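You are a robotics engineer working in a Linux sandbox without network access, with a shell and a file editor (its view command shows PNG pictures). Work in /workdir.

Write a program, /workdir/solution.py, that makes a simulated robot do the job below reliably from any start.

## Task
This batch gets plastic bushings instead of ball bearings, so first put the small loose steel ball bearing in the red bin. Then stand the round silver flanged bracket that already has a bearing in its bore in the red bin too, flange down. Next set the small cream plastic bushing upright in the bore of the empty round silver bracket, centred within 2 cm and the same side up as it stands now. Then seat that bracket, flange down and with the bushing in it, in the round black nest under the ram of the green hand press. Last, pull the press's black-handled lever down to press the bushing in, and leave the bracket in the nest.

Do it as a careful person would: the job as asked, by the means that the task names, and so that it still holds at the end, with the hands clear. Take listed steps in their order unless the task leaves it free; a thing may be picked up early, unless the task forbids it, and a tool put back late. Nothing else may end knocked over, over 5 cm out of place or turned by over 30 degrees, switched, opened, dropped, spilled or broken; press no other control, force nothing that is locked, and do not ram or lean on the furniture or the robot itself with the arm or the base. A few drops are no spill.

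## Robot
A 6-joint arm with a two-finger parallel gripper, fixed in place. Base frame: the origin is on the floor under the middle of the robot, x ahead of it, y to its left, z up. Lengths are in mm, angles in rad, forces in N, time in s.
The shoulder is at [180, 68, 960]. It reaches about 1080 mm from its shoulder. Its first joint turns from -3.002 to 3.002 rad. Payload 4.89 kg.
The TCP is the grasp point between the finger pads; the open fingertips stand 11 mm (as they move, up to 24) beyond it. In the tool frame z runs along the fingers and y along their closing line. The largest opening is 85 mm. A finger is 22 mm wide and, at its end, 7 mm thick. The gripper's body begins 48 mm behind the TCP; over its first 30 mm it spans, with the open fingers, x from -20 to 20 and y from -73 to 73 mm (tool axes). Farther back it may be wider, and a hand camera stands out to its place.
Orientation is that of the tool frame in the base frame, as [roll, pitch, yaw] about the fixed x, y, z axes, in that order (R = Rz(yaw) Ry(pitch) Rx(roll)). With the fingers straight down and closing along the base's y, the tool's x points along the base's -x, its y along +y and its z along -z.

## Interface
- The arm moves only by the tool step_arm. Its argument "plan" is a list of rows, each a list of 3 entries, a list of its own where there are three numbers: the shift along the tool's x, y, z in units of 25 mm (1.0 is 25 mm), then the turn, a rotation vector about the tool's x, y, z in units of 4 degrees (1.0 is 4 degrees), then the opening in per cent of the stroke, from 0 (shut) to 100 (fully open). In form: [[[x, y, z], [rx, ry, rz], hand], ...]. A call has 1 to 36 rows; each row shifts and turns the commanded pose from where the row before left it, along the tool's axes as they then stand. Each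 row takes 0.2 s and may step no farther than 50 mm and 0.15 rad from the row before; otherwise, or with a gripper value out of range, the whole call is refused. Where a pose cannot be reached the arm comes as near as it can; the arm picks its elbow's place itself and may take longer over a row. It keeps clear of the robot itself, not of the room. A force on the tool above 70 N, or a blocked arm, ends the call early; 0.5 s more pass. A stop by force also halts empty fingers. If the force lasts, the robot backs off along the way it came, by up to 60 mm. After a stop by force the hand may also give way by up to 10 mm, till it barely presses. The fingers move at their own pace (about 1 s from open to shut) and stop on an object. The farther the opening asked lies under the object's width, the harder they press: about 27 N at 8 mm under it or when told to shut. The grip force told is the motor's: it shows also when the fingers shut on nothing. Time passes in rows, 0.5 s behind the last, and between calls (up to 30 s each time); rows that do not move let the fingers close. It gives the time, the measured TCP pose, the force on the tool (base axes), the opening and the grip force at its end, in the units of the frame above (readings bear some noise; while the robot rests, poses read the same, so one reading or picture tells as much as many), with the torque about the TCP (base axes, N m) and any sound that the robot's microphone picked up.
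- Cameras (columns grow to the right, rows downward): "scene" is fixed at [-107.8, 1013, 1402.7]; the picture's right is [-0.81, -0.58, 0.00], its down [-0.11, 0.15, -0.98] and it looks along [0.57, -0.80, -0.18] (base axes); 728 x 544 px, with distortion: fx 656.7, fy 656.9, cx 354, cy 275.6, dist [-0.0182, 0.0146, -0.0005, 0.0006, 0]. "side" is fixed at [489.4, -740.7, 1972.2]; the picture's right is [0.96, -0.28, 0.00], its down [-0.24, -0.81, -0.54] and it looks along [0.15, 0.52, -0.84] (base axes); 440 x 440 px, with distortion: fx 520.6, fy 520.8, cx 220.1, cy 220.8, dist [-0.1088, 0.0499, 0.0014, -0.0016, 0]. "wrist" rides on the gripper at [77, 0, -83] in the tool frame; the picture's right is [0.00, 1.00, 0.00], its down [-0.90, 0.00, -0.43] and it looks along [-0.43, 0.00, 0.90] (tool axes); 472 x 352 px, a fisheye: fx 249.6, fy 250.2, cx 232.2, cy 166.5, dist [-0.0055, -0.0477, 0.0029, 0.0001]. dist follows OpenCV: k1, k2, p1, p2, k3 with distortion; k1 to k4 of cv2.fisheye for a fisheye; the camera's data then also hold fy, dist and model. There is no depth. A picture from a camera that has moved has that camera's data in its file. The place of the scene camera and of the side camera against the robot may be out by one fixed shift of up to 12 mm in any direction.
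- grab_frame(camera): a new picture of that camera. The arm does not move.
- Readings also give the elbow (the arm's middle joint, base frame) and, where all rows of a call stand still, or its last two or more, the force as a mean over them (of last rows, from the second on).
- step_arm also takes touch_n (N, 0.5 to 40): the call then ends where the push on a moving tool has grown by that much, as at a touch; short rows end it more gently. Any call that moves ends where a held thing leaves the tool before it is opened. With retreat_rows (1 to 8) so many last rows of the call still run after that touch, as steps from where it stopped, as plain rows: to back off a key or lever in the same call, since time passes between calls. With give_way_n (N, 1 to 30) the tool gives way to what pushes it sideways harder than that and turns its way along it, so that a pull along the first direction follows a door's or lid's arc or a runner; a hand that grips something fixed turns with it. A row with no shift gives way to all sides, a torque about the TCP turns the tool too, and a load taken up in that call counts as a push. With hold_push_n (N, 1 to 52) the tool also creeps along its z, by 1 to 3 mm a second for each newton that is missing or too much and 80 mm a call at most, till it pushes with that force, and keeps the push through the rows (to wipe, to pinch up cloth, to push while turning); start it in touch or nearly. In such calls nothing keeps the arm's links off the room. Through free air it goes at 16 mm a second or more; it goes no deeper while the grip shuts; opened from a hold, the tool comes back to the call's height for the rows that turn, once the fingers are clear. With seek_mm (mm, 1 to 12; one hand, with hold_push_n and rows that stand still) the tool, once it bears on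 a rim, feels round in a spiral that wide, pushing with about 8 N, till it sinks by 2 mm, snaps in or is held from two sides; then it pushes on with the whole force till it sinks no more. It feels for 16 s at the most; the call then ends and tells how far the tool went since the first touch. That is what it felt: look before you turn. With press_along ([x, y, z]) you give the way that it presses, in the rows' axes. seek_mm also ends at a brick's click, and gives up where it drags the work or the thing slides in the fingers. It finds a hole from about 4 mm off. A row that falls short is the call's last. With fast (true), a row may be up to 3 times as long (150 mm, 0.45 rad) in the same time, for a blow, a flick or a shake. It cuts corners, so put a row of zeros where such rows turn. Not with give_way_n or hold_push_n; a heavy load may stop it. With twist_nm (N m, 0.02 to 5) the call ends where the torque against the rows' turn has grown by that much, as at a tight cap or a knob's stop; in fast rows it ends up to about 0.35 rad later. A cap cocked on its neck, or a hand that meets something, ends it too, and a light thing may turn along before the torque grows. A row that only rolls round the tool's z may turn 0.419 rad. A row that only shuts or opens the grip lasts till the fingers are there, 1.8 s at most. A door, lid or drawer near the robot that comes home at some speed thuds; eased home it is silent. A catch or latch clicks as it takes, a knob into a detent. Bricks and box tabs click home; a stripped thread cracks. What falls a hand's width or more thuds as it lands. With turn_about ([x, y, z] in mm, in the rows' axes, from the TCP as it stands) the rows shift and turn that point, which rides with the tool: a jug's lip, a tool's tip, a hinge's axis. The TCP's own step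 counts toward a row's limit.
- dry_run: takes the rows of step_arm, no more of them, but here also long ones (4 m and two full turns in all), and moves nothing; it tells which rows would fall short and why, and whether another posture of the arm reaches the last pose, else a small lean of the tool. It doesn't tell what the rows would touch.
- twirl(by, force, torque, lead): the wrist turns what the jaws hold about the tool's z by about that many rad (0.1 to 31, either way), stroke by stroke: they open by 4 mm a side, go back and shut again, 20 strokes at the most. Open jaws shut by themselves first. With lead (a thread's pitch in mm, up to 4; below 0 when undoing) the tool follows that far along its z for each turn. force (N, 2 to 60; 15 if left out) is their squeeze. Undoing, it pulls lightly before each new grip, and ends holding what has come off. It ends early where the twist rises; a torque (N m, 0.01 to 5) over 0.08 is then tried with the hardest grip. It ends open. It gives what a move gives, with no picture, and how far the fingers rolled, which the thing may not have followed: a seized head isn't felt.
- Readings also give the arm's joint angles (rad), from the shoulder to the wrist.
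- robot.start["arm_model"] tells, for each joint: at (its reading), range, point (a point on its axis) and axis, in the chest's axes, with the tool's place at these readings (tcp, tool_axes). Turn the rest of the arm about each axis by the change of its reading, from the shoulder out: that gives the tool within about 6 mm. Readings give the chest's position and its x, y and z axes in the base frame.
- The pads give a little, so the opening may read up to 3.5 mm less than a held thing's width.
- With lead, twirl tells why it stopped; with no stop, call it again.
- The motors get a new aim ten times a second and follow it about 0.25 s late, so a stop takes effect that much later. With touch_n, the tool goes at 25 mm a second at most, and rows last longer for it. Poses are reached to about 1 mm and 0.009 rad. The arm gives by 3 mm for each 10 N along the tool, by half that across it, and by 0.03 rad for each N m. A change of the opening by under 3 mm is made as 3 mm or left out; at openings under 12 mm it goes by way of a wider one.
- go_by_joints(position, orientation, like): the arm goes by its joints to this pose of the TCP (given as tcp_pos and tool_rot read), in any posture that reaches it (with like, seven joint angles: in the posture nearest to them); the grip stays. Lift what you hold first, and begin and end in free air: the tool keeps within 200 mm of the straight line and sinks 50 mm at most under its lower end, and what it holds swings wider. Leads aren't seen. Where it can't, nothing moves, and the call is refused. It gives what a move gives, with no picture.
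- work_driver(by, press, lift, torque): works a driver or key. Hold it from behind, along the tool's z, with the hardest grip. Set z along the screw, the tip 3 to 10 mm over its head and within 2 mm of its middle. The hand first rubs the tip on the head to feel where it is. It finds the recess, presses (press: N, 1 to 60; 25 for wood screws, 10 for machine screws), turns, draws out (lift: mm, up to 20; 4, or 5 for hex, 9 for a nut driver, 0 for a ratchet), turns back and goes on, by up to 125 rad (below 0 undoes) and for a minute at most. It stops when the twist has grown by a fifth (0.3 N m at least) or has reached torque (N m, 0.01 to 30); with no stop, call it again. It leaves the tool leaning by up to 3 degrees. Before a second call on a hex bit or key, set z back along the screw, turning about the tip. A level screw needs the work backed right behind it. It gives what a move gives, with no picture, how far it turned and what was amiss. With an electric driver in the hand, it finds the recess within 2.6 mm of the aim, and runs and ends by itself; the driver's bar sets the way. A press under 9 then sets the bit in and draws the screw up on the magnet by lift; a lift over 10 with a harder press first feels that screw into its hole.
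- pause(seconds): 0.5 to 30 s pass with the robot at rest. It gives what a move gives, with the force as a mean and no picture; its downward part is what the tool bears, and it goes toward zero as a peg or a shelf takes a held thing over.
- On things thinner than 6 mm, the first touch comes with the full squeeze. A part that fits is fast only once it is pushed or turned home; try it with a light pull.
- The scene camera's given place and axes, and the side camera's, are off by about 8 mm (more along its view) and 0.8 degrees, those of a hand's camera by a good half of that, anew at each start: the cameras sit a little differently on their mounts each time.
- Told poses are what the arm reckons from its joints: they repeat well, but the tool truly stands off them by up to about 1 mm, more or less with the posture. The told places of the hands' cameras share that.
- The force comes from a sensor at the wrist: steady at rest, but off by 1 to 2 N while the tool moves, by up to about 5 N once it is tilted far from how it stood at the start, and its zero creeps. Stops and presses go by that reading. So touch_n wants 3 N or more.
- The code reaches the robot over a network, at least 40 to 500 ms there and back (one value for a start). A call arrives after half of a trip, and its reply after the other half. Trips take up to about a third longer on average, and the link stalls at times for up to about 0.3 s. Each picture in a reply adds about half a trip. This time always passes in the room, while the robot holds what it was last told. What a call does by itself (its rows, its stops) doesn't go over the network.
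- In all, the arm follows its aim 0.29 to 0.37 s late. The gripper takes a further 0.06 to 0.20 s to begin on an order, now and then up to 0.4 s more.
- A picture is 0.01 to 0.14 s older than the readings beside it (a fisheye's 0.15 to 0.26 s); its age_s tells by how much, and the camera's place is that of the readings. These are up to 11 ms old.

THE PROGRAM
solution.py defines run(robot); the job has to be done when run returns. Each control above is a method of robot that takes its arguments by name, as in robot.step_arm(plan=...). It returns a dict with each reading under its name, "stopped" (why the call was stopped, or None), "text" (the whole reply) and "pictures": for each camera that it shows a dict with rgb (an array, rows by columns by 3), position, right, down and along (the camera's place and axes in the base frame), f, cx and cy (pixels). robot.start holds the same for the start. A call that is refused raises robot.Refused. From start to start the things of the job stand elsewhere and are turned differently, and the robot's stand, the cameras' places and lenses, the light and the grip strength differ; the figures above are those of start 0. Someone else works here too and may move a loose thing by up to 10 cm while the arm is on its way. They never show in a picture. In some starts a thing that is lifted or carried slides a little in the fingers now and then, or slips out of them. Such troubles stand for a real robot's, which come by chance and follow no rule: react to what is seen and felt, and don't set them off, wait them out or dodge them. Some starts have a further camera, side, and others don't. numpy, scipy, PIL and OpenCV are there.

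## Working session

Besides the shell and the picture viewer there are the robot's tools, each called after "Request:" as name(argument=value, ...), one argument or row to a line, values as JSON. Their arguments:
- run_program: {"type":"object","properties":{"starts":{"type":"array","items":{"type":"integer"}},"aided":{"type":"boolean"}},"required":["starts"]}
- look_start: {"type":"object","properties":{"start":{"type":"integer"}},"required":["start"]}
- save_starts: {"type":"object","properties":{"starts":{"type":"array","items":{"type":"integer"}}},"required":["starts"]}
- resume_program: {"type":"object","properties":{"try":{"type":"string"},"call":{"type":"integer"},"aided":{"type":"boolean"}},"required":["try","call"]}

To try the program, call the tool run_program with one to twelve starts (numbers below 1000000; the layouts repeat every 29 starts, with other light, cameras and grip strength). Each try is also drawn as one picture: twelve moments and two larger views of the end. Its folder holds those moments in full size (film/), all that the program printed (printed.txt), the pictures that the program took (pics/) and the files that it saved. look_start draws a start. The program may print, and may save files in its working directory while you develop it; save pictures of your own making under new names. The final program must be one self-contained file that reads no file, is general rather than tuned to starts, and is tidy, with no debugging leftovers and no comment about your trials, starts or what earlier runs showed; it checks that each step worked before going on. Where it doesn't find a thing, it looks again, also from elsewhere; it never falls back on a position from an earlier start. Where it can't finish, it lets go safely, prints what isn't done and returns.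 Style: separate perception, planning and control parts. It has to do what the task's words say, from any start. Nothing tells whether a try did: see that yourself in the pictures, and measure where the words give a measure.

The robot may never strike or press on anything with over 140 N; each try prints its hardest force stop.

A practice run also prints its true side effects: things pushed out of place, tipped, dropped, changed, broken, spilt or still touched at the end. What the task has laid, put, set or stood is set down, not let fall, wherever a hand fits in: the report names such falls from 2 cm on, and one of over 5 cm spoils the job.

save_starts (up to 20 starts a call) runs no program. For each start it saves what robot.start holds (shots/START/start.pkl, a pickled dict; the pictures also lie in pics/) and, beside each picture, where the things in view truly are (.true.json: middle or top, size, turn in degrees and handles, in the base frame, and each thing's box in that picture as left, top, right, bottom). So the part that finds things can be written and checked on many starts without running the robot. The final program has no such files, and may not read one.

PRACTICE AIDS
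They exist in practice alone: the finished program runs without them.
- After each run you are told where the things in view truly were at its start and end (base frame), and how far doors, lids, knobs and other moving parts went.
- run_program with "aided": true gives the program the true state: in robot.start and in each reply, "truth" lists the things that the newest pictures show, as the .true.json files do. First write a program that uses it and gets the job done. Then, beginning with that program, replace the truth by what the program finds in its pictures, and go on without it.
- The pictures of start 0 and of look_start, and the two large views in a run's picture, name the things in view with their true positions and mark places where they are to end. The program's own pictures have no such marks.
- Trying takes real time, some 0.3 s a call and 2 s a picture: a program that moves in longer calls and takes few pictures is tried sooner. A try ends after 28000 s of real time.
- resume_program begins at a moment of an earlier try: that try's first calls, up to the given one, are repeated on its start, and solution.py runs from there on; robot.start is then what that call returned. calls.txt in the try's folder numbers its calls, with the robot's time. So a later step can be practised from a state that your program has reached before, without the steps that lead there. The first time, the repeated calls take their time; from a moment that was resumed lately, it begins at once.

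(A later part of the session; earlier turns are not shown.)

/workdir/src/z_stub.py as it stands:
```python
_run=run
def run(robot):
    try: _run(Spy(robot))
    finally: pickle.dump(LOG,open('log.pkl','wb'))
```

View /workdir/v/a.png

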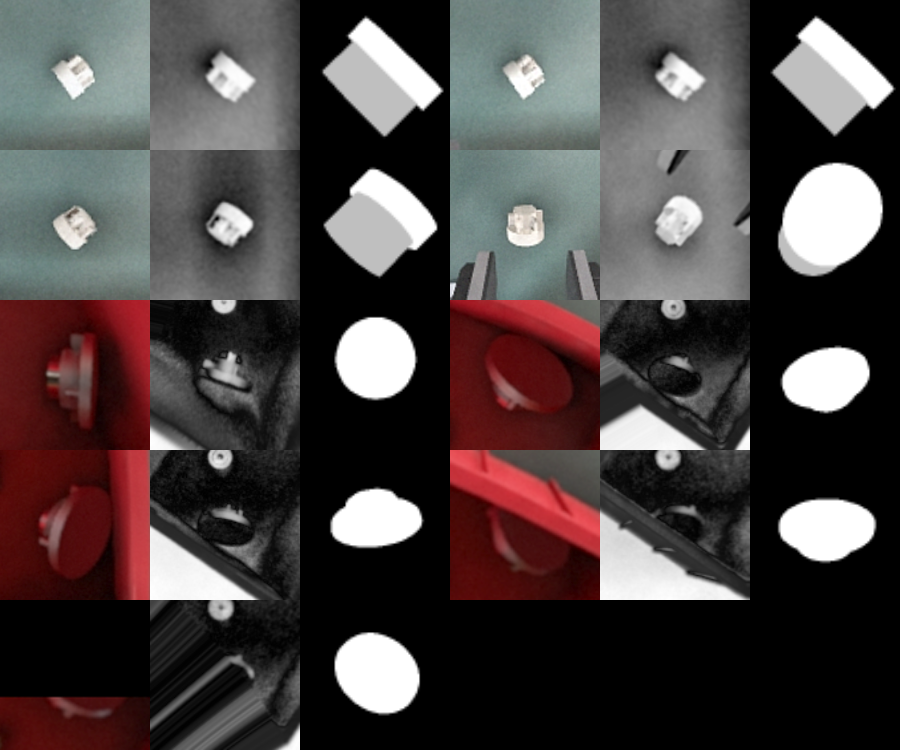

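```bash
cd /workdir && ls && wc -l src/* && cat build.sh && cat src/a_geometry*
```

```text
S.npy
build.sh
cal_1.npy
cal_11.npy
cal_19.npy
cal_29.npy
cal_6.npy
cal_8.npy
cals.pkl
dev.py
ed.py
explib.py
fing.py
fing2.py
lg.py
mont.py
pd.py
pics
replay.py
runs
sfm.py
shots
slips.py
solution.py
src
src_bak1
src_bak2
src_bak3
start0
stats.py
summ.py
t_bin.py
t_cal.py
t_feat.py
t_feat2.py
t_feat3.py
t_feat4.py
t_feat5.py
t_feat6.py
t_feat7.py
t_lever.py
t_near.py
t_ov.py
t_parts.py
t_plan.py
t_press.py
t_rep.py
t_rings.py
t_tmp.py
t_top.py
tp.py
v
  249 src/a_geometry.py
  496 src/b_perception.py
   33 src/b_stub.py
  463 src/c_planning.py
  524 src/d_control.py
   48 src/z_dev.py
    4 src/z_stub.py
 1817 total
#!/bin/bash
# build.sh stub | dev | final
cd /workdir/src
case $1 in
 stub) F="a_geometry.py b_stub.py c_planning.py d_control.py z_stub.py";;
 dev) F="a_geometry.py b_perception.py c_planning.py d_control.py z_dev.py";;
 *) F="a_geometry.py b_perception.py c_planning.py d_control.py";;
esac
python - $F <<'P'
import sys
open('../solution.py','w').write('\n\n\n'.join(open(f).read().strip('\n') for f in sys.argv[1:])+'\n')
P
cd ..; python -c "import solution" && wc -l solution.py
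"""Change a hand press station over from ball bearings to plastic bushings.

The loose bearing and the loaded bracket go in the red bin, the bushing goes in the empty
bracket, that bracket goes in the press's nest, and the lever is pulled.

The file has four parts: shapes, perception, planning and control. Lengths are in mm and angles
in rad, in the robot's base frame. The press's own frame has its origin on the floor under the
nest, its first axis pointing into the bench and its second axis to the left.
"""
from dataclasses import dataclass, field
from itertools import product

import cv2
import numpy as np
from scipy.optimize import least_squares
from scipy.spatial.transform import Rotation


class Trouble(Exception):
    """A step cannot go on as planned."""
    attempts_used = 1


class NotFound(Trouble):
    """A thing has been looked for everywhere."""
    attempts_used = 4


class OutOfReach(Trouble):
    """The arm has no free way to a place."""


class Blocked(Trouble):
    """The arm was stopped on its way."""


class Undone(Trouble):
    """What the step before has done no longer holds."""


# ======================================================================================
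# Shapes
# ======================================================================================

DEG = np.pi / 180
UP = np.array([0.0, 0.0, 1.0])

STROKE = 85.0

BENCH_Z = 750.0
BENCH_DEPTH = (-90.0, 280.0)
BENCH_LENGTH = (-480.0, 915.0)
RAIL_FOOT = (-90.0, 630.0)     # depth and height of the lower edge of the bench's front rail
PRESS_BASE_Z = 785.0
NEST_Z, NEST_RADIUS, NEST_RIM = 800.0, 48.0, 6.0
LEVER_PIVOT = np.array([30.0, -55.0, 1100.0])
LEVER_LEAN, LEVER_TRAVEL = 10 * DEG, 100 * DEG
HANDLE_REACH, HANDLE_RADIUS = 236.0, 14.0
BIN_OUTER, BIN_BODY, BIN_INNER = np.array([[106.0, 76.0], [100.0, 70.0], [95.0, 65.0]])
BIN_FLOOR_Z, BIN_RIM_Z = 754.0, 825.0
TAPE_RADIUS, TAPE_HOLE, TAPE_TOP_Z = 52.0, 38.0, 846.0
BOSS_HEIGHT, BORE_FLOOR = 16.0, 4.0

# Fixed things in the press's frame: spans along its three axes, and the corner radius.
PRESS_BLOCKS = [
    ((-80, 160), (-80, 80), (BENCH_Z, PRESS_BASE_Z), 5),      # base
    ((-70, -54), (-70, -54), (PRESS_BASE_Z, 795), 8),         # bolt
    ((-70, -54), (54, 70), (PRESS_BASE_Z, 795), 8),           # bolt
    ((-48, 48), (-48, 48), (PRESS_BASE_Z, NEST_Z), 48),       # nest
    ((78, 134), (-28, 28), (PRESS_BASE_Z, 842), 28),          # collar
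    ((87, 125), (-19, 19), (842, 1216), 19),                  # column
    ((-11, 11), (-11, 11), (855, 1196), 11),                  # ram
    ((-32, 152), (-34, 34), (1050, 1152), 5),                 # head
    ((8, 52), (-70, -30), (1078, 1122), 0),                   # lever hub
]
LEVER_BLOCKS = [
    ((22, 58), (-62, -48), (1100, 1210), 0),
    ((40, 76), (-62, -48), (1210, 1300), 0),
    ((50, 98), (-70, -40), (1300, 1406), 0),
]
SHELF_BLOCKS = [
    ((115, 900), (-460, 765), (1248, 1288), 0),               # board
    ((115, 900), (700, 765), (1198, 1250), 0),                # side beam
    ((115, 900), (-460, -395), (1198, 1250), 0),              # side beam
    ((180, 900), (-450, 740), (1288, 1490), 0),               # instruments
    ((156, 210), (660, 715), (BENCH_Z, 1250), 0),             # leg
    ((156, 210), (-410, -355), (BENCH_Z, 1250), 0),           # leg
    ((345, 900), (-900, 1400), (BENCH_Z, 800), 0),            # goods on the conveyor
]


@dataclass(frozen=True)
class Kind:
    """A kind of loose part, and how the fingers take it."""
    label: str
    radius: float
    height: float
    widths: tuple        # the range of openings that mean it is held
    opening: float       # opening of the fingers around it
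    tip_height: float    # height of the fingertips over its foot


BEARING = Kind("ball bearing", 11.0, 8.0, (18.5, 24.0), 34.0, 2.0)
LOADED = Kind("loaded bracket", 24.0, 22.0, (25.5, 33.5), 42.0, 5.3)
BUSHING = Kind("bushing", 10.0, 16.0, (16.0, 22.0), 32.0, 8.0)
EMPTY = Kind("empty bracket", 24.0, 16.0, (25.5, 33.5), 42.0, 6.0)
FITTED = Kind("bracket with the bushing", 24.0, 20.0, (25.5, 33.5), 42.0, 5.5)
KINDS = (BEARING, LOADED, BUSHING, EMPTY)


def unit(vectors):
    return vectors / np.maximum(np.linalg.norm(vectors, axis=-1, keepdims=True), 1e-9)


def wrap(angle):
    return (angle + np.pi) % (2 * np.pi) - np.pi


def turn_z(angle):
    return Rotation.from_rotvec(angle * UP).as_matrix()


@dataclass
class Frame:
    """A place and a turn on the floor plan; heights are those of the base frame."""
    x: float
    y: float
    yaw: float

    @property
    def origin(self):
        return np.array([self.x, self.y, 0.0])

    def to_base(self, points):
        return np.asarray(points, float) @ turn_z(self.yaw).T + self.origin

    def to_local(self, points):
        return (np.asarray(points, float) - self.origin) @ turn_z(self.yaw)


@dataclass
class Scene:
    """What is known of the work place. Parts are kept as the middle of their foot."""
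    press: Frame = None
    bin: Frame = None
    tape: Frame = None
    parts: dict = field(default_factory=dict)


def over_bench(press, points, margins=(0, 0)):
    """Whether points lie over the bench, with its depth widened at the front and the back."""
    u, v, _ = np.moveaxis(press.to_local(points), -1, 0)
    return ((u > BENCH_DEPTH[0] - margins[0]) & (u < BENCH_DEPTH[1] + margins[1])
            & (v > BENCH_LENGTH[0]) & (v < BENCH_LENGTH[1]))


def in_bin(scene, points):
    if not scene.bin:
        return np.zeros(np.shape(points)[:-1], bool)
    return (np.abs(scene.bin.to_local(points)[..., :2]) < BIN_INNER).all(-1)


def resting_height(scene, points):
    """The height of what a part would stand on at these places."""
    u, v, _ = np.moveaxis(scene.press.to_local(points), -1, 0)
    (front, back), (_, side), *_ = PRESS_BLOCKS[0]
    on_base = (u > front) & (u < back) & (np.abs(v) < side)
    return np.select([np.hypot(u, v) < NEST_RADIUS, on_base, in_bin(scene, points)],
                     [NEST_Z, PRESS_BASE_Z, BIN_FLOOR_Z], BENCH_Z)


def fingertip_reach(opening):
    """How far the fingertips stand beyond the TCP; the fingers swing on parallel links."""
    return np.sqrt(57.15 ** 2 - (opening / 2 - 5.7) ** 2) - 33.25


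def hand_spheres(opening):
    """Spheres [x, y, z, radius] that fill the hand, in the tool's frame."""
    gap, tip = opening / 2, fingertip_reach(opening)
    side = [(x, gap + 3.5, tip - back, 3.5)
            for x in (-8, -2.7, 2.7, 8) for back in (3.2, 8, 14, 20, 27, 34)]
    side += [(0, gap + 6.5, tip - back, 7) for back in (14, 22, 31)]
    knuckle = np.linspace((gap + 7.5, tip - 47), (12.7, -82), 4)
    side += [(x, y, z, 8) for x in (-12, 0, 12) for y, z in knuckle]
    link = np.linspace((gap + 26, tip - 50), (55 + 0.11 * opening, -66 - 0.3 * opening), 6)
    side += [(x, y, z, 7.5) for x in (-7, 7) for y, z in [*link, (gap + 17, tip - 48)]]
    side += [(0, 16, -63, 16), (0, 28, -82, 16), (-45, 8, -97, 12), (-45, 8, -116, 12),
             (83, 5, -102, 20), (25, 10, -108, 12), (10, 25, -108, 12), (-10, 25, -108, 12)]
    middle = [(55, 0, -120, 12)] + [(0, 0, z, 40) for z in (-125, -150, -175, -200)]
    return np.vstack([side, np.array(side) * [1, -1, 1, 1], middle])


def placed_blocks(frame, blocks):
    """Upright blocks as rows of [middle, half sizes, corner radius, yaw]."""
    rows = []
    for *spans, corner in blocks:
        spans = np.array(spans, float)
        rows.append([*frame.to_base(spans.mean(1)), *np.ptp(spans, axis=1) / 2, corner, frame.yaw])
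    return rows


def post(place, radius, bottom, top):
    return [place[0], place[1], (bottom + top) / 2, radius, radius, (top - bottom) / 2, radius, 0]


def obstacles(scene, without=(), lever=True):
    """Everything that stands on or over the bench, but for the parts named."""
    rows = placed_blocks(scene.press, PRESS_BLOCKS + SHELF_BLOCKS + LEVER_BLOCKS * lever)
    if scene.bin:
        (long, wide), (inner_long, inner_wide) = BIN_OUTER, BIN_INNER
        height = (BENCH_Z, BIN_RIM_Z)
        rows += placed_blocks(scene.bin, [
            ((-long, long), (inner_wide, wide), height, 0),
            ((-long, long), (-wide, -inner_wide), height, 0),
            ((inner_long, long), (-wide, wide), height, 0),
            ((-long, -inner_long), (-wide, wide), height, 0)])
    if scene.tape:
        rows.append(post(scene.tape.origin, TAPE_RADIUS + 3, BENCH_Z, TAPE_TOP_Z))
    for kind, foot in scene.parts.items():
        if kind not in without:
            rows.append(post(foot, kind.radius, foot[2], foot[2] + min(kind.height, 8)))
            rows.append(post(foot, min(kind.radius, 16), foot[2], foot[2] + kind.height))
    return np.array(rows)


def bin_leeway(scene):
    """The room that the bin could take up, were it pushed aside."""
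    long, wide = BIN_OUTER + 100
    return placed_blocks(scene.bin, [((-long, long), (-wide, wide), (BENCH_Z, BIN_RIM_Z), 100)])


def distance_to_blocks(centres, radii, blocks, horizon=60.0):
    """The least gap between each set of spheres and the blocks, counted up to a horizon."""
    gaps = np.full(centres.shape[:2], horizon)
    for x, y, z, half_x, half_y, half_z, corner, yaw in blocks:
        over = np.abs(centres[..., 2] - z) - half_z
        near = over - radii < gaps
        cos, sin = np.cos(yaw), np.sin(yaw)
        dx, dy, over = centres[..., 0][near] - x, centres[..., 1][near] - y, over[near]
        along = np.abs(cos * dx + sin * dy) - half_x + corner
        across = np.abs(cos * dy - sin * dx) - half_y + corner
        beside = (np.hypot(np.maximum(along, 0), np.maximum(across, 0))
                  + np.minimum(np.maximum(along, across), 0) - corner)
        gap = (np.hypot(np.maximum(beside, 0), np.maximum(over, 0))
               + np.minimum(np.maximum(beside, over), 0))
        gaps[near] = np.minimum(gaps[near], gap - np.broadcast_to(radii, near.shape)[near])
    return gaps.min(1)
```

```bash
cd /workdir && cat src/b_perception*
```

```text
# ======================================================================================
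# Perception
# ======================================================================================

HAND_CAMERA = np.array([76.85, 0.0, -82.97])
HAND_CAMERA_AXES = np.array([[0.0, 1.0, 0.0], [-0.9027, 0.0, -0.4304], [-0.4304, 0.0, 0.9027]])
MOUNT_SCATTER = np.array([4.0, 4.0, 6.0, 0.35 * DEG, 0.35 * DEG, 0.35 * DEG])

# Stretches of the outline of one fully open finger as the hand camera sees it, in the tool's frame.
FINGER_OUTLINE = np.array([
    [[-9.7, 42.1, -24.0], [-9.7, 42.1, 4.0]],
    [[-6.0, 42.2, 9.5], [5.0, 42.1, 9.6]],
    [[7.4, 55.3, -3.9], [7.4, 55.4, -22.1]],
    [[12.2, 72.9, -44.6], [12.2, 71.1, -59.0]],
    [[11.3, 64.8, -35.4], [11.3, 68.2, -34.4]],
    [[16.8, 38.7, -56.7], [16.7, 32.9, -63.5]],
    [[9.8, 9.8, -48.7], [9.8, 16.1, -48.7]],
    [[9.7, 2.4, -50.1], [9.7, 7.9, -48.7]],
    [[12.4, 51.7, -29.0], [12.5, 54.5, -31.5]]])


@dataclass
class Shot:
    """A picture of the hand camera, with the tool's place and the opening when it was taken."""
    picture: dict
    position: np.ndarray
    axes: np.ndarray
    opening: float


class Camera:
    """The hand's fisheye at one place. The mount is its shift and turn from where it is told to be."""

    def __init__(self, picture, position, axes, mount):
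        self.focal = np.array([picture["f"], picture["fy"]])
        self.centre = np.array([picture["cx"], picture["cy"]])
        self.distortion = np.array(picture["dist"], float)
        self.position = position + mount[:3] @ axes
        self.axes = Rotation.from_rotvec(mount[3:]).as_matrix().T @ axes

    def bend(self, angles):
        return angles * np.polyval([*self.distortion[::-1], 1.0], angles ** 2)

    def project(self, points):
        local = (points - self.position) @ self.axes.T
        angles = np.arctan2(np.linalg.norm(local[..., :2], axis=-1), local[..., 2])
        radii = self.bend(np.minimum(angles, 1.3))
        return self.centre + self.focal * unit(local[..., :2]) * radii[..., None]

    def places(self, pixels, height):
        """Where the rays through pixels meet a level; far away for those that do not."""
        offsets = (pixels - self.centre) / self.focal
        table = np.linspace(0, 1.3, 400)
        angles = np.interp(np.linalg.norm(offsets, axis=-1), self.bend(table), table)[..., None]
        rays = np.concatenate([unit(offsets) * np.sin(angles), np.cos(angles)], -1) @ self.axes
        return self.position + rays * (height - self.position[2]) / np.minimum(rays[..., 2:], -1e-3)


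class View(Camera):
    """A picture of the hand camera, with the parts of it that show the room."""

    def __init__(self, shot, mount, held_spheres=()):
        picture = shot.picture
        axes = np.array([picture["right"], picture["down"], picture["along"]], float)
        super().__init__(picture, np.array(picture["position"], float), axes, mount)
        logs = np.log(cv2.GaussianBlur(picture["rgb"].astype(np.float32), (0, 0), 0.7) + 12)
        red, green, blue = np.moveaxis(logs, 2, 0)
        self.light = logs.mean(2)
        self.redness = red - np.maximum(2 * green - blue, blue)
        self.greenness = green - (red + blue) / 2
        self.yellowness = np.minimum(red, green) - blue

        rows, columns = np.indices(self.light.shape)
        reach = np.linalg.norm((np.dstack([columns, rows]) - self.centre) / self.focal, axis=2)
        self.clear = (reach < 0.93).astype(np.uint8)
        for *centre, radius in [*hand_spheres(shot.opening), *held_spheres]:
            centre = shot.position + shot.axes @ centre
            if (centre - self.position) @ self.axes[2] > radius + 5:
                size = self.focal[0] * (radius + 1) / np.linalg.norm(centre - self.position)
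                pixel = np.round(self.project(centre)).astype(int)
                cv2.circle(self.clear, tuple(pixel.tolist()), int(size + 1), 0, -1)

    def sample(self, image, points):
        """The image's values at a grid of points, and where the view of them is clear."""
        pixels = self.project(points).astype(np.float32)
        values = cv2.remap(image, pixels, None, cv2.INTER_CUBIC, borderMode=cv2.BORDER_REPLICATE)
        return values, cv2.remap(self.clear, pixels, None, cv2.INTER_NEAREST) > 0


def level_grid(middle, half_size, step):
    """Points on a level square; rows run along y and columns along x."""
    steps = np.arange(-int(half_size / step), int(half_size / step) + 1) * step
    return middle + np.dstack([*np.meshgrid(steps, steps), np.zeros((len(steps),) * 2)])


def fit_edges(sights, guess, scatter, reaches):
    """Adjust a model till its edges lie on those in pictures.

    Each sight is an image and a function that gives, for the model's numbers, pixels on its
    edges and pixels a little to the brighter side of them. Returns the numbers and the share of
    the edges that were met.
    """
    numbers = guess
    for reach in reaches:
        found = []
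        for image, edges_of in sights:
            pixels, beside = edges_of(numbers)
            normals = unit(beside - pixels)
            steps = np.arange(-reach - 1, reach + 1.01, 0.25)
            lines = (pixels[:, None] + steps[:, None] * normals[:, None]).astype(np.float32)
            profiles = cv2.remap(image, lines, None, cv2.INTER_CUBIC, borderValue=np.nan)
            rises = np.nan_to_num(profiles[:, 4:] - profiles[:, :-4])
            weights = np.maximum(rises - 0.7 * rises.max(1, keepdims=True), 1e-9)
            offsets = (weights * steps[2:-2]).sum(1) / weights.sum(1)
            strength = np.clip(rises.max(1) / 0.04, 0, 1) * (np.abs(offsets) < reach)
            found.append((edges_of, pixels + offsets[:, None] * normals, normals, strength))

        def misses(numbers, found=found):
            return np.concatenate([((edges_of(numbers)[0] - targets) * normals).sum(1)
                                   for edges_of, targets, normals, _ in found])

        strengths = np.concatenate([strength for *_, strength in found])
        numbers = least_squares(
            lambda numbers: np.append(strengths * misses(numbers) / 0.3,
                                      (numbers - guess) / scatter),
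            numbers, x_scale=scatter, loss="soft_l1").x
    return numbers, np.mean(strengths * (np.abs(misses(numbers)) < 1.2))


def find_mount(shots):
    """How the hand camera truly sits, from the outline of the open fingers in its pictures."""
    mean = np.mean([shot.picture["rgb"] for shot in shots], axis=(0, 3)).astype(np.float32)
    told = np.mean([(shot.picture["position"] - shot.position) @ shot.axes for shot in shots], 0)
    image = cv2.GaussianBlur(np.log(mean + 25), (0, 0), 0.8)
    points = np.linspace(FINGER_OUTLINE[:, 0], FINGER_OUTLINE[:, 1], 6, axis=1).reshape(-1, 3)
    onward = 0.3 * np.repeat(unit(FINGER_OUTLINE[:, 1] - FINGER_OUTLINE[:, 0]), 6, axis=0)
    mirror = np.array([1, -1, 1])
    points, onward = np.vstack([points, points * mirror]), np.vstack([onward, -onward * mirror])

    def outline(mount, shifts=0.0):
        camera = Camera(shots[0].picture, told, HAND_CAMERA_AXES, mount)
        pixels = camera.project(points - shifts)
        along = unit(camera.project(points + onward - shifts) - pixels)
        return pixels, pixels + along[..., ::-1] * [1, -1]

    def contrast(shifts):
        sides = outline(np.zeros(6), (shifts @ HAND_CAMERA_AXES)[:, None])
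        dark, bright = (cv2.remap(image, (side - (sides[1] - sides[0]) / 2).astype(np.float32), None,
                                  cv2.INTER_LINEAR, borderMode=cv2.BORDER_REPLICATE) for side in sides)
        return np.clip(bright - dark, -0.06, 0.06).sum(1)

    across = np.arange(-14, 14.1, 0.7)
    shifts = np.array(list(product(across, across, np.arange(-21, 21.1, 1.5))))
    shift = shifts[np.argmax(np.concatenate([contrast(some) for some in np.array_split(shifts, 20)]))]
    return fit_edges([(image, outline)], np.append(shift, np.zeros(3)), MOUNT_SCATTER,
                     (4, 2.5, 1.5, 1.5))


def likeness(image, clear, pattern, extent):
    """The correlation of an image's clear parts with a pattern, for every place of the pattern."""
    def spread(values, weights):
        return cv2.filter2D(values * clear, -1, weights * extent, borderType=cv2.BORDER_CONSTANT)

    count = spread(1.0, 1.0) + 1e-6
    mean, mean_pattern = spread(image, 1.0) / count, spread(1.0, pattern) / count
    both = spread(image, pattern) / count - mean * mean_pattern
    scatter = spread(image ** 2, 1.0) / count - mean ** 2
    scatter_pattern = spread(1.0, pattern ** 2) / count - mean_pattern ** 2
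    seen = np.minimum(count / (0.5 * extent.sum()), 1)
    return seen * both / np.sqrt((np.abs(scatter) + 0.001) * (np.abs(scatter_pattern) + 0.02))


def find_press(view, middle, reach, step, yaws):
    """The press's green base with the dark nest on it, at the bench's edge over the green floor.

    Returns the press's frame and how well the picture bears it out, up to 1.
    """
    grid = level_grid(middle * [1, 1, 0] + PRESS_BASE_Z * UP, reach + 300, step)
    green, clear = view.sample(view.greenness, grid)
    paint = green + view.sample(view.yellowness, grid)[0]
    green, paint = (np.clip(image, -0.2, 0.6).astype(float) for image in (green, paint))
    within = np.linalg.norm((grid - middle)[..., :2], axis=2) <= reach
    best, best_score = None, -np.inf
    for yaw in yaws:
        u, v, _ = np.moveaxis(level_grid(np.zeros(3), 360, step) @ turn_z(yaw), 2, 0)
        base = (u > -84) & (np.abs(v) < 82) & (np.hypot(u, v) > NEST_RADIUS + 2)
        around_base = (u > -110) & (u < 100) & (np.abs(v) < 125)
        along_edge = (u > -230) & (u < -60) & (np.abs(v) < 300)
        scores = within * (likeness(paint, clear, 1.0 * base, 1.0 * around_base)
                           + likeness(green, clear, 1.0 * (u < -148), 1.0 * along_edge)) / 2
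        if scores.max() > best_score:
            x, y, _ = grid[np.unravel_index(np.argmax(scores), scores.shape)]
            best, best_score = Frame(x, y, yaw), scores.max()
    return best, best_score


def measure_press(views, press):
    """The press's frame, from the outline of the nest and the edge of the bench's front rail."""
    def nest_outline(view):
        angles = np.arange(0, 360, 7.5) * DEG
        outward = np.column_stack([np.cos(angles), np.sin(angles), np.zeros(len(angles))])
        facing = outward @ unit((view.position - press.origin) * [1, 1, 0])
        points = np.where(facing[:, None] > 0.2, (NEST_RADIUS - 1.3) * outward + PRESS_BASE_Z * UP,
                          NEST_RADIUS * outward + NEST_Z * UP)
        return lambda numbers: [view.project(Frame(*numbers[:3]).origin + points + aside * outward)
                                for aside in (0, 0.3)]

    def rail_edge(view):
        """The front rail's foot against the green floor, where it seems to lie at the bench's height."""
        depth = RAIL_FOOT[0]
        eye = press.to_local(view.position)
        depth += (eye[0] - depth) * (BENCH_Z - RAIL_FOOT[1]) / (eye[2] - RAIL_FOOT[1])
        points = np.array([(depth, v, BENCH_Z) for v in np.linspace(-300, 650, 61)])
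        return lambda numbers: [
            view.project(Frame(*numbers[:3]).to_base(points + [numbers[3] - aside, 0, 0]))
            for aside in (0, 0.3)]

    sights = [(views[0].greenness, rail_edge(views[0]))]
    sights += [(view.greenness, nest_outline(view)) for view in views]
    numbers, met = fit_edges(sights, np.array([press.x, press.y, press.yaw, 0.0]),
                             np.array([10, 10, 3 * DEG, 6]), (12, 7, 4, 2.5, 1.5))
    return Frame(*numbers[:3]), met


class BinOutline:
    """The outline of the red patch over the bench in one picture, as rays that graze the bin."""

    HEIGHTS = [*np.linspace(BENCH_Z, BIN_RIM_Z - 6, 5), BIN_RIM_Z - 5, BIN_RIM_Z]
    HALF_SIZES = np.array([BIN_BODY] * 5 + [BIN_OUTER] * 2)[:, None]

    def __init__(self, view, press):
        self.hits = None
        places = view.places(np.dstack(np.indices(view.light.shape)[::-1]), BENCH_Z + 40)
        steep = unit(view.position - places)[..., 2] > 0.4
        region = over_bench(press, places, (0, 130)) & steep & (view.clear > 0)
        red = region & (view.redness > 0.45)
        if red.sum() < 600 or view.position[2] < BIN_RIM_Z + 40:
            return
        mask = region & (view.redness > 0.45 * np.median(view.redness[red]))
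        mask = cv2.morphologyEx(mask.astype(np.uint8), cv2.MORPH_OPEN, np.ones((3, 3)))
        lines = cv2.findContours(mask, cv2.RETR_EXTERNAL, cv2.CHAIN_APPROX_NONE)[0]
        largest = max(map(cv2.contourArea, lines), default=0)
        pixels = [line[:, 0] for line in lines if cv2.contourArea(line) > max(largest / 8, 300)]
        pixels = np.vstack([np.zeros((0, 2), int), *pixels])
        inner = cv2.erode(region.astype(np.uint8), np.ones((7, 7)), borderValue=0)
        pixels = pixels[inner[pixels[:, 1], pixels[:, 0]] > 0]
        if len(pixels) >= 80:
            pixels = pixels[::1 + len(pixels) // 200]
            self.hits = np.array([view.places(pixels, height) for height in self.HEIGHTS])
            self.middle = np.median(places[red], axis=0)

    def misses(self, frame):
        """How far each ray passes outside the bin, were it to stand there."""
        beyond = np.abs(frame.to_local(self.hits)[..., :2]) - self.HALF_SIZES
        return (np.linalg.norm(np.maximum(beyond, 0), axis=2) + np.minimum(beyond.max(2), 0)).min(0)

    def contradicts(self, frame):
        return self.hits is not None and np.mean(self.misses(frame) > 7) > 0.1

    def confirms(self, frame):
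        return (self.hits is not None and not self.contradicts(frame)
                and np.mean(np.abs(self.misses(frame)) < 5) > 0.5)

    def fit(self, known=None):
        """The bin's frame, if three of its sides show."""
        if self.hits is None:
            return None
        guesses = [(*self.middle[:2], yaw) for yaw in np.arange(0, 180, 30) * DEG]
        if known and self.confirms(known):
            guesses = [(known.x, known.y, known.yaw)]
        fits = []
        for numbers in guesses:
            for scale in (12.0, 2.0):
                fit = least_squares(lambda numbers: self.misses(Frame(*numbers)), numbers,
                                    x_scale=[1, 1, 0.01], loss="cauchy", f_scale=scale, max_nfev=15)
                numbers = fit.x
            fits.append(fit)
        frame = Frame(*min(fits, key=lambda fit: fit.cost).x)
        grazing = np.abs(self.misses(frame)) < 3
        local = frame.to_local(self.hits[-1, grazing])[:, :2]
        at_ends = np.argmax(np.abs(local) - BIN_OUTER, axis=1) == 0
        sides = np.bincount(2 * at_ends + (np.where(at_ends, *local.T) > 0), minlength=4)
        good = grazing.mean() > 0.6 and np.sort(sides)[1] >= 8 and not self.contradicts(frame)
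        return frame if good else None


class RoundMarks:
    """Measures, for every place on a patch of a level surface, how well round marks fit there."""

    def __init__(self, view, middle, reach):
        self.view = view
        self.step = max(0.4 * np.linalg.norm(middle - view.position) / view.focal[0], 0.4)
        self.step = max(self.step, reach / 130)
        self.grid = level_grid(middle, reach + 30, self.step)
        self.toward = np.arctan2(*(view.position - middle)[1::-1])
        self.layers = {}

    def layer(self, height):
        """The picture laid on a level: its light, its edges by direction, and where it is clear."""
        if height not in self.layers:
            view, edges, power = self.view, 0.0, 0.0
            for image in (1.5 * view.greenness, view.light):
                values, clear = view.sample(image, self.grid + height * UP)
                slope_y, slope_x = np.gradient(values, self.step)
                edges = edges + (slope_x + 1j * slope_y) ** 2
                power = power + slope_x ** 2 + slope_y ** 2
            size = np.sqrt(power) + 1e-6
            noise = 2.5 * np.median(size[clear]) + 0.004 if clear.any() else 1.0
            self.layers[height] = values, clear * edges / (size * (size + noise)), clear
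        return self.layers[height]

    def ring(self, radius, width, side=0):
        """Weights on a ring, on its near (1) or far (-1) side or all round, and their bearings."""
        offsets = level_grid(np.zeros(3), radius + 3 * width + self.step, self.step)
        angles = np.arctan2(offsets[..., 1], offsets[..., 0])
        weights = np.exp(-0.5 * ((np.linalg.norm(offsets, axis=2) - radius) / width) ** 2)
        weights *= np.clip(1 + 3 * side * np.cos(angles - self.toward), 0, 2)
        return weights / weights.sum(), angles

    @staticmethod
    def spread(image, weights):
        return cv2.filter2D(image.astype(np.float32), -1, weights.astype(np.float32))

    def edge(self, radius, height, side=0):
        """Near 1 where a circular edge lies around the place, near 0 elsewhere."""
        _, edges, clear = self.layer(height)
        weights, angles = self.ring(radius, max(0.5, 0.7 * self.step), side)
        fit = (self.spread(edges.real, weights * np.cos(2 * angles))
               + self.spread(edges.imag, weights * np.sin(2 * angles)))
        return fit / np.maximum(self.spread(clear, weights), 0.6)

    def tone(self, radius, height, width=1.5):
        """The mean light on a ring around the place."""
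        light, _, clear = self.layer(height)
        weights, _ = self.ring(radius, width)
        return (self.spread((light - light.mean()) * clear, weights)
                / np.maximum(self.spread(clear, weights), 0.02) + light.mean())

    def peak(self, scores, at):
        """The place of a peak, finer than the grid."""
        near = tuple(slice(index - 2, index + 3) for index in at)
        weights = np.maximum(scores[near] - 0.9 * scores[at], 0)
        return np.tensordot(weights, self.grid[near], 2) / weights.sum()


def find_tape(view, press):
    """The stack of cream tape rolls to the right of the press, if it shows."""
    marks = RoundMarks(view, press.to_base([40, -240, BENCH_Z]), 170)
    top = TAPE_TOP_Z - BENCH_Z
    scores = (marks.edge(TAPE_HOLE, top) + marks.edge(TAPE_RADIUS, top, -1)
              + marks.edge(TAPE_RADIUS, 0, 1)) / 3
    scores *= press.to_local(marks.grid)[..., 1] < -120
    x, y, _ = marks.grid[np.unravel_index(np.argmax(scores), scores.shape)]
    return Frame(x, y, 0.0) if scores.max() > 0.3 else None


@dataclass
class Sighting:
    """A part in a picture, and how much it looks like each kind of its size."""
    foot: np.ndarray
    score: float
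    evidence: dict

    def kind(self, expected=()):
        return max(self.evidence, key=lambda kind: self.evidence[kind] + (kind in expected))


def find_parts(view, middle, reach, least=0.25):
    """The parts that stand upright near a place and at its height, the surest first."""
    marks = RoundMarks(view, middle, reach)
    edge, tone = marks.edge, marks.tone
    flange = (2 * edge(24, 4) + edge(23.7, 0, 1)) / 3
    bore = (2 * edge(11, BOSS_HEIGHT) + edge(14.3, BOSS_HEIGHT)) / 3
    inner_race = (edge(3.6, LOADED.height) + edge(6.2, LOADED.height)) / 2
    outer_race = (edge(8.6, LOADED.height) + edge(10.7, LOADED.height, -1)) / 2
    bracket = 0.6 * flange + 0.4 * np.maximum(bore, (inner_race + outer_race) / 2)
    bracket *= flange > least
    core = tone(0, LOADED.height, 1.2)
    dark_core = np.minimum(tone(19, 4) - core, 1.3)
    bright_race = np.minimum(tone(4.8, LOADED.height, 0.6) - tone(7.4, LOADED.height, 0.6), 0.4)
    loaded = 2.7 * dark_core + 2 * bright_race - 3 * edge(11, BOSS_HEIGHT) - 0.4
    fitted = 4 * (core - tone(9.7, LOADED.height, 0.6) - 0.29)

    dark_seal = (tone(4.7, 8, 0.6) + tone(9.7, 8, 0.6)) / 2 - tone(7.4, 8, 0.6)
    paleness = tone(8, 3, 0.8) - tone(13, 3, 0.8)
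    bearing = (sum(edge(radius, 8) for radius in (3.3, 6.2, 8.6, 10.8)) + edge(10.5, 0, 1)) / 5
    bearing *= np.clip(0.45 + 3 * dark_seal + 1.5 * np.maximum(-paleness, 0), 0, 1)
    bushing = (edge(10, 0, 1) + edge(10.6, 4, 1) + edge(10.5, 2) + edge(7, 16, -1)) / 4
    bushing *= np.clip(4 * paleness - 0.45 - 5 * np.maximum(dark_seal, 0), 0, 1)

    def evidence_at(at):
        if bracket[at] < scores[at]:
            return {BEARING: 4 * bearing[at], BUSHING: 4 * bushing[at]}
        return {EMPTY: 0.0, LOADED: loaded[at], FITTED: fitted[at]}

    # What lies in a bracket's bore looks like a loose part, so plain brackets go first.
    plain = bracket > 0.38
    scores = np.where(plain, bracket, np.max([bracket, bearing, bushing], axis=0))
    ranks = scores + plain
    peaks = (scores > least) & (ranks == cv2.dilate(ranks, np.ones((5, 5))))
    peaks &= np.linalg.norm(marks.grid - middle, axis=2) <= reach
    found = []
    for at in sorted(zip(*np.nonzero(peaks)), key=lambda at: -ranks[at]):
        foot = marks.peak(bracket if plain[at] else scores, at)
        new = Sighting(foot, float(scores[at]), evidence_at(at))
        if all(np.linalg.norm(foot - other.foot) > 0.8 * (other.kind().radius + new.kind().radius)
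               for other in found):
            found.append(new)
    return found


class Eyes:
    """Keeps the scene up to date from the pictures of the hand camera."""

    LEAD_SCORE = 0.27      # worth a closer look, or enough for a part that is expected there
    SURE_SCORE = 0.40      # enough to name a part that is not expected there

    def __init__(self, scene):
        self.scene, self.mount = scene, np.zeros(6)
        self.open_shots, self.press_shots = [], []
        self.bin_seen_from, self.bin_in_sight = np.inf, False
        self.stray_red = None      # a red patch that the known place of the bin does not explain
        self.scores = {}

    def keep(self, shot):
        """Pictures that show the fingers fully open tell how the camera sits."""
        if shot.opening > STROKE - 1.5:
            self.open_shots.append(shot)
        return shot

    def view(self, shot, held_spheres=()):
        return View(shot, self.mount, held_spheres)

    def measure_station(self):
        """Measure the camera's mount, and with it the press and the tape beside it."""
        mount, met = find_mount(self.open_shots)
        if met < 0.5:
            raise Trouble("the fingers do not show well in the hand camera")
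        self.mount = mount
        views = [View(shot, mount) for shot in self.press_shots]
        press, met = measure_press(views, self.scene.press)
        if met < 0.45:
            raise Trouble("the nest does not show well")
        self.scene.press = press
        self.scene.tape = next(filter(None, (find_tape(view, press) for view in views[::-1])), None)

    def watch_bin(self, view):
        """Follow the bin, and take the parts in it along when it has been moved."""
        scene, known = self.scene, self.scene.bin
        outline = BinOutline(view, scene.press)
        frame = outline.fit(known)
        self.bin_in_sight = bool(frame or known and outline.confirms(known))
        if not frame:
            if outline.hits is not None and (not known or outline.contradicts(known)):
                self.stray_red = outline.middle
            return
        self.stray_red = None
        distance = np.linalg.norm(view.position - frame.origin - BIN_RIM_Z * UP)
        if known and outline.confirms(known) and distance > self.bin_seen_from:
            return
        if known:
            frame.yaw = known.yaw + wrap(2 * (frame.yaw - known.yaw)) / 2
            for kind, foot in scene.parts.items():
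                if in_bin(scene, foot):
                    scene.parts[kind] = frame.to_base(known.to_local(foot))
        scene.bin, self.bin_seen_from = frame, distance

    def sightings(self, view, place, reach):
        """The parts in plain sight near a place, whatever they stand on, the surest first."""
        scene, found = self.scene, []
        blocks = obstacles(scene, without=scene.parts)
        for level in np.unique(resting_height(scene, level_grid(place, reach, reach / 8))):
            middle = place * [1, 1, 0] + level * UP
            for sighting in find_parts(view, middle, reach, self.LEAD_SCORE):
                sight = np.linspace(sighting.foot + 10 * UP, view.position, 40)[None]
                if (abs(resting_height(scene, sighting.foot) - level) < 1
                        and over_bench(scene.press, sighting.foot, (4, 20))
                        and distance_to_blocks(sight, np.zeros(1), blocks)[0] > 0):
                    found.append(sighting)
        return sorted(found, key=lambda sighting: -sighting.score)

    def identify(self, view, place, expected=()):
        """Note the part that stands in the middle of a close view."""
        parts = self.scene.parts
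        for sighting in self.sightings(view, place, 20)[:1]:
            kind = sighting.kind(expected)
            least = self.scores[kind] if kind in parts else self.SURE_SCORE
            if kind in expected or sighting.score > least:
                parts[kind], self.scores[kind] = sighting.foot, sighting.score

    def measure(self, view, kind):
        """The place of a part that should stand about where it was last seen."""
        for sighting in self.sightings(view, self.scene.parts[kind], 12):
            if kind in sighting.evidence:
                return sighting.foot
        raise Trouble(f"the {kind.label} is not where it was")
```

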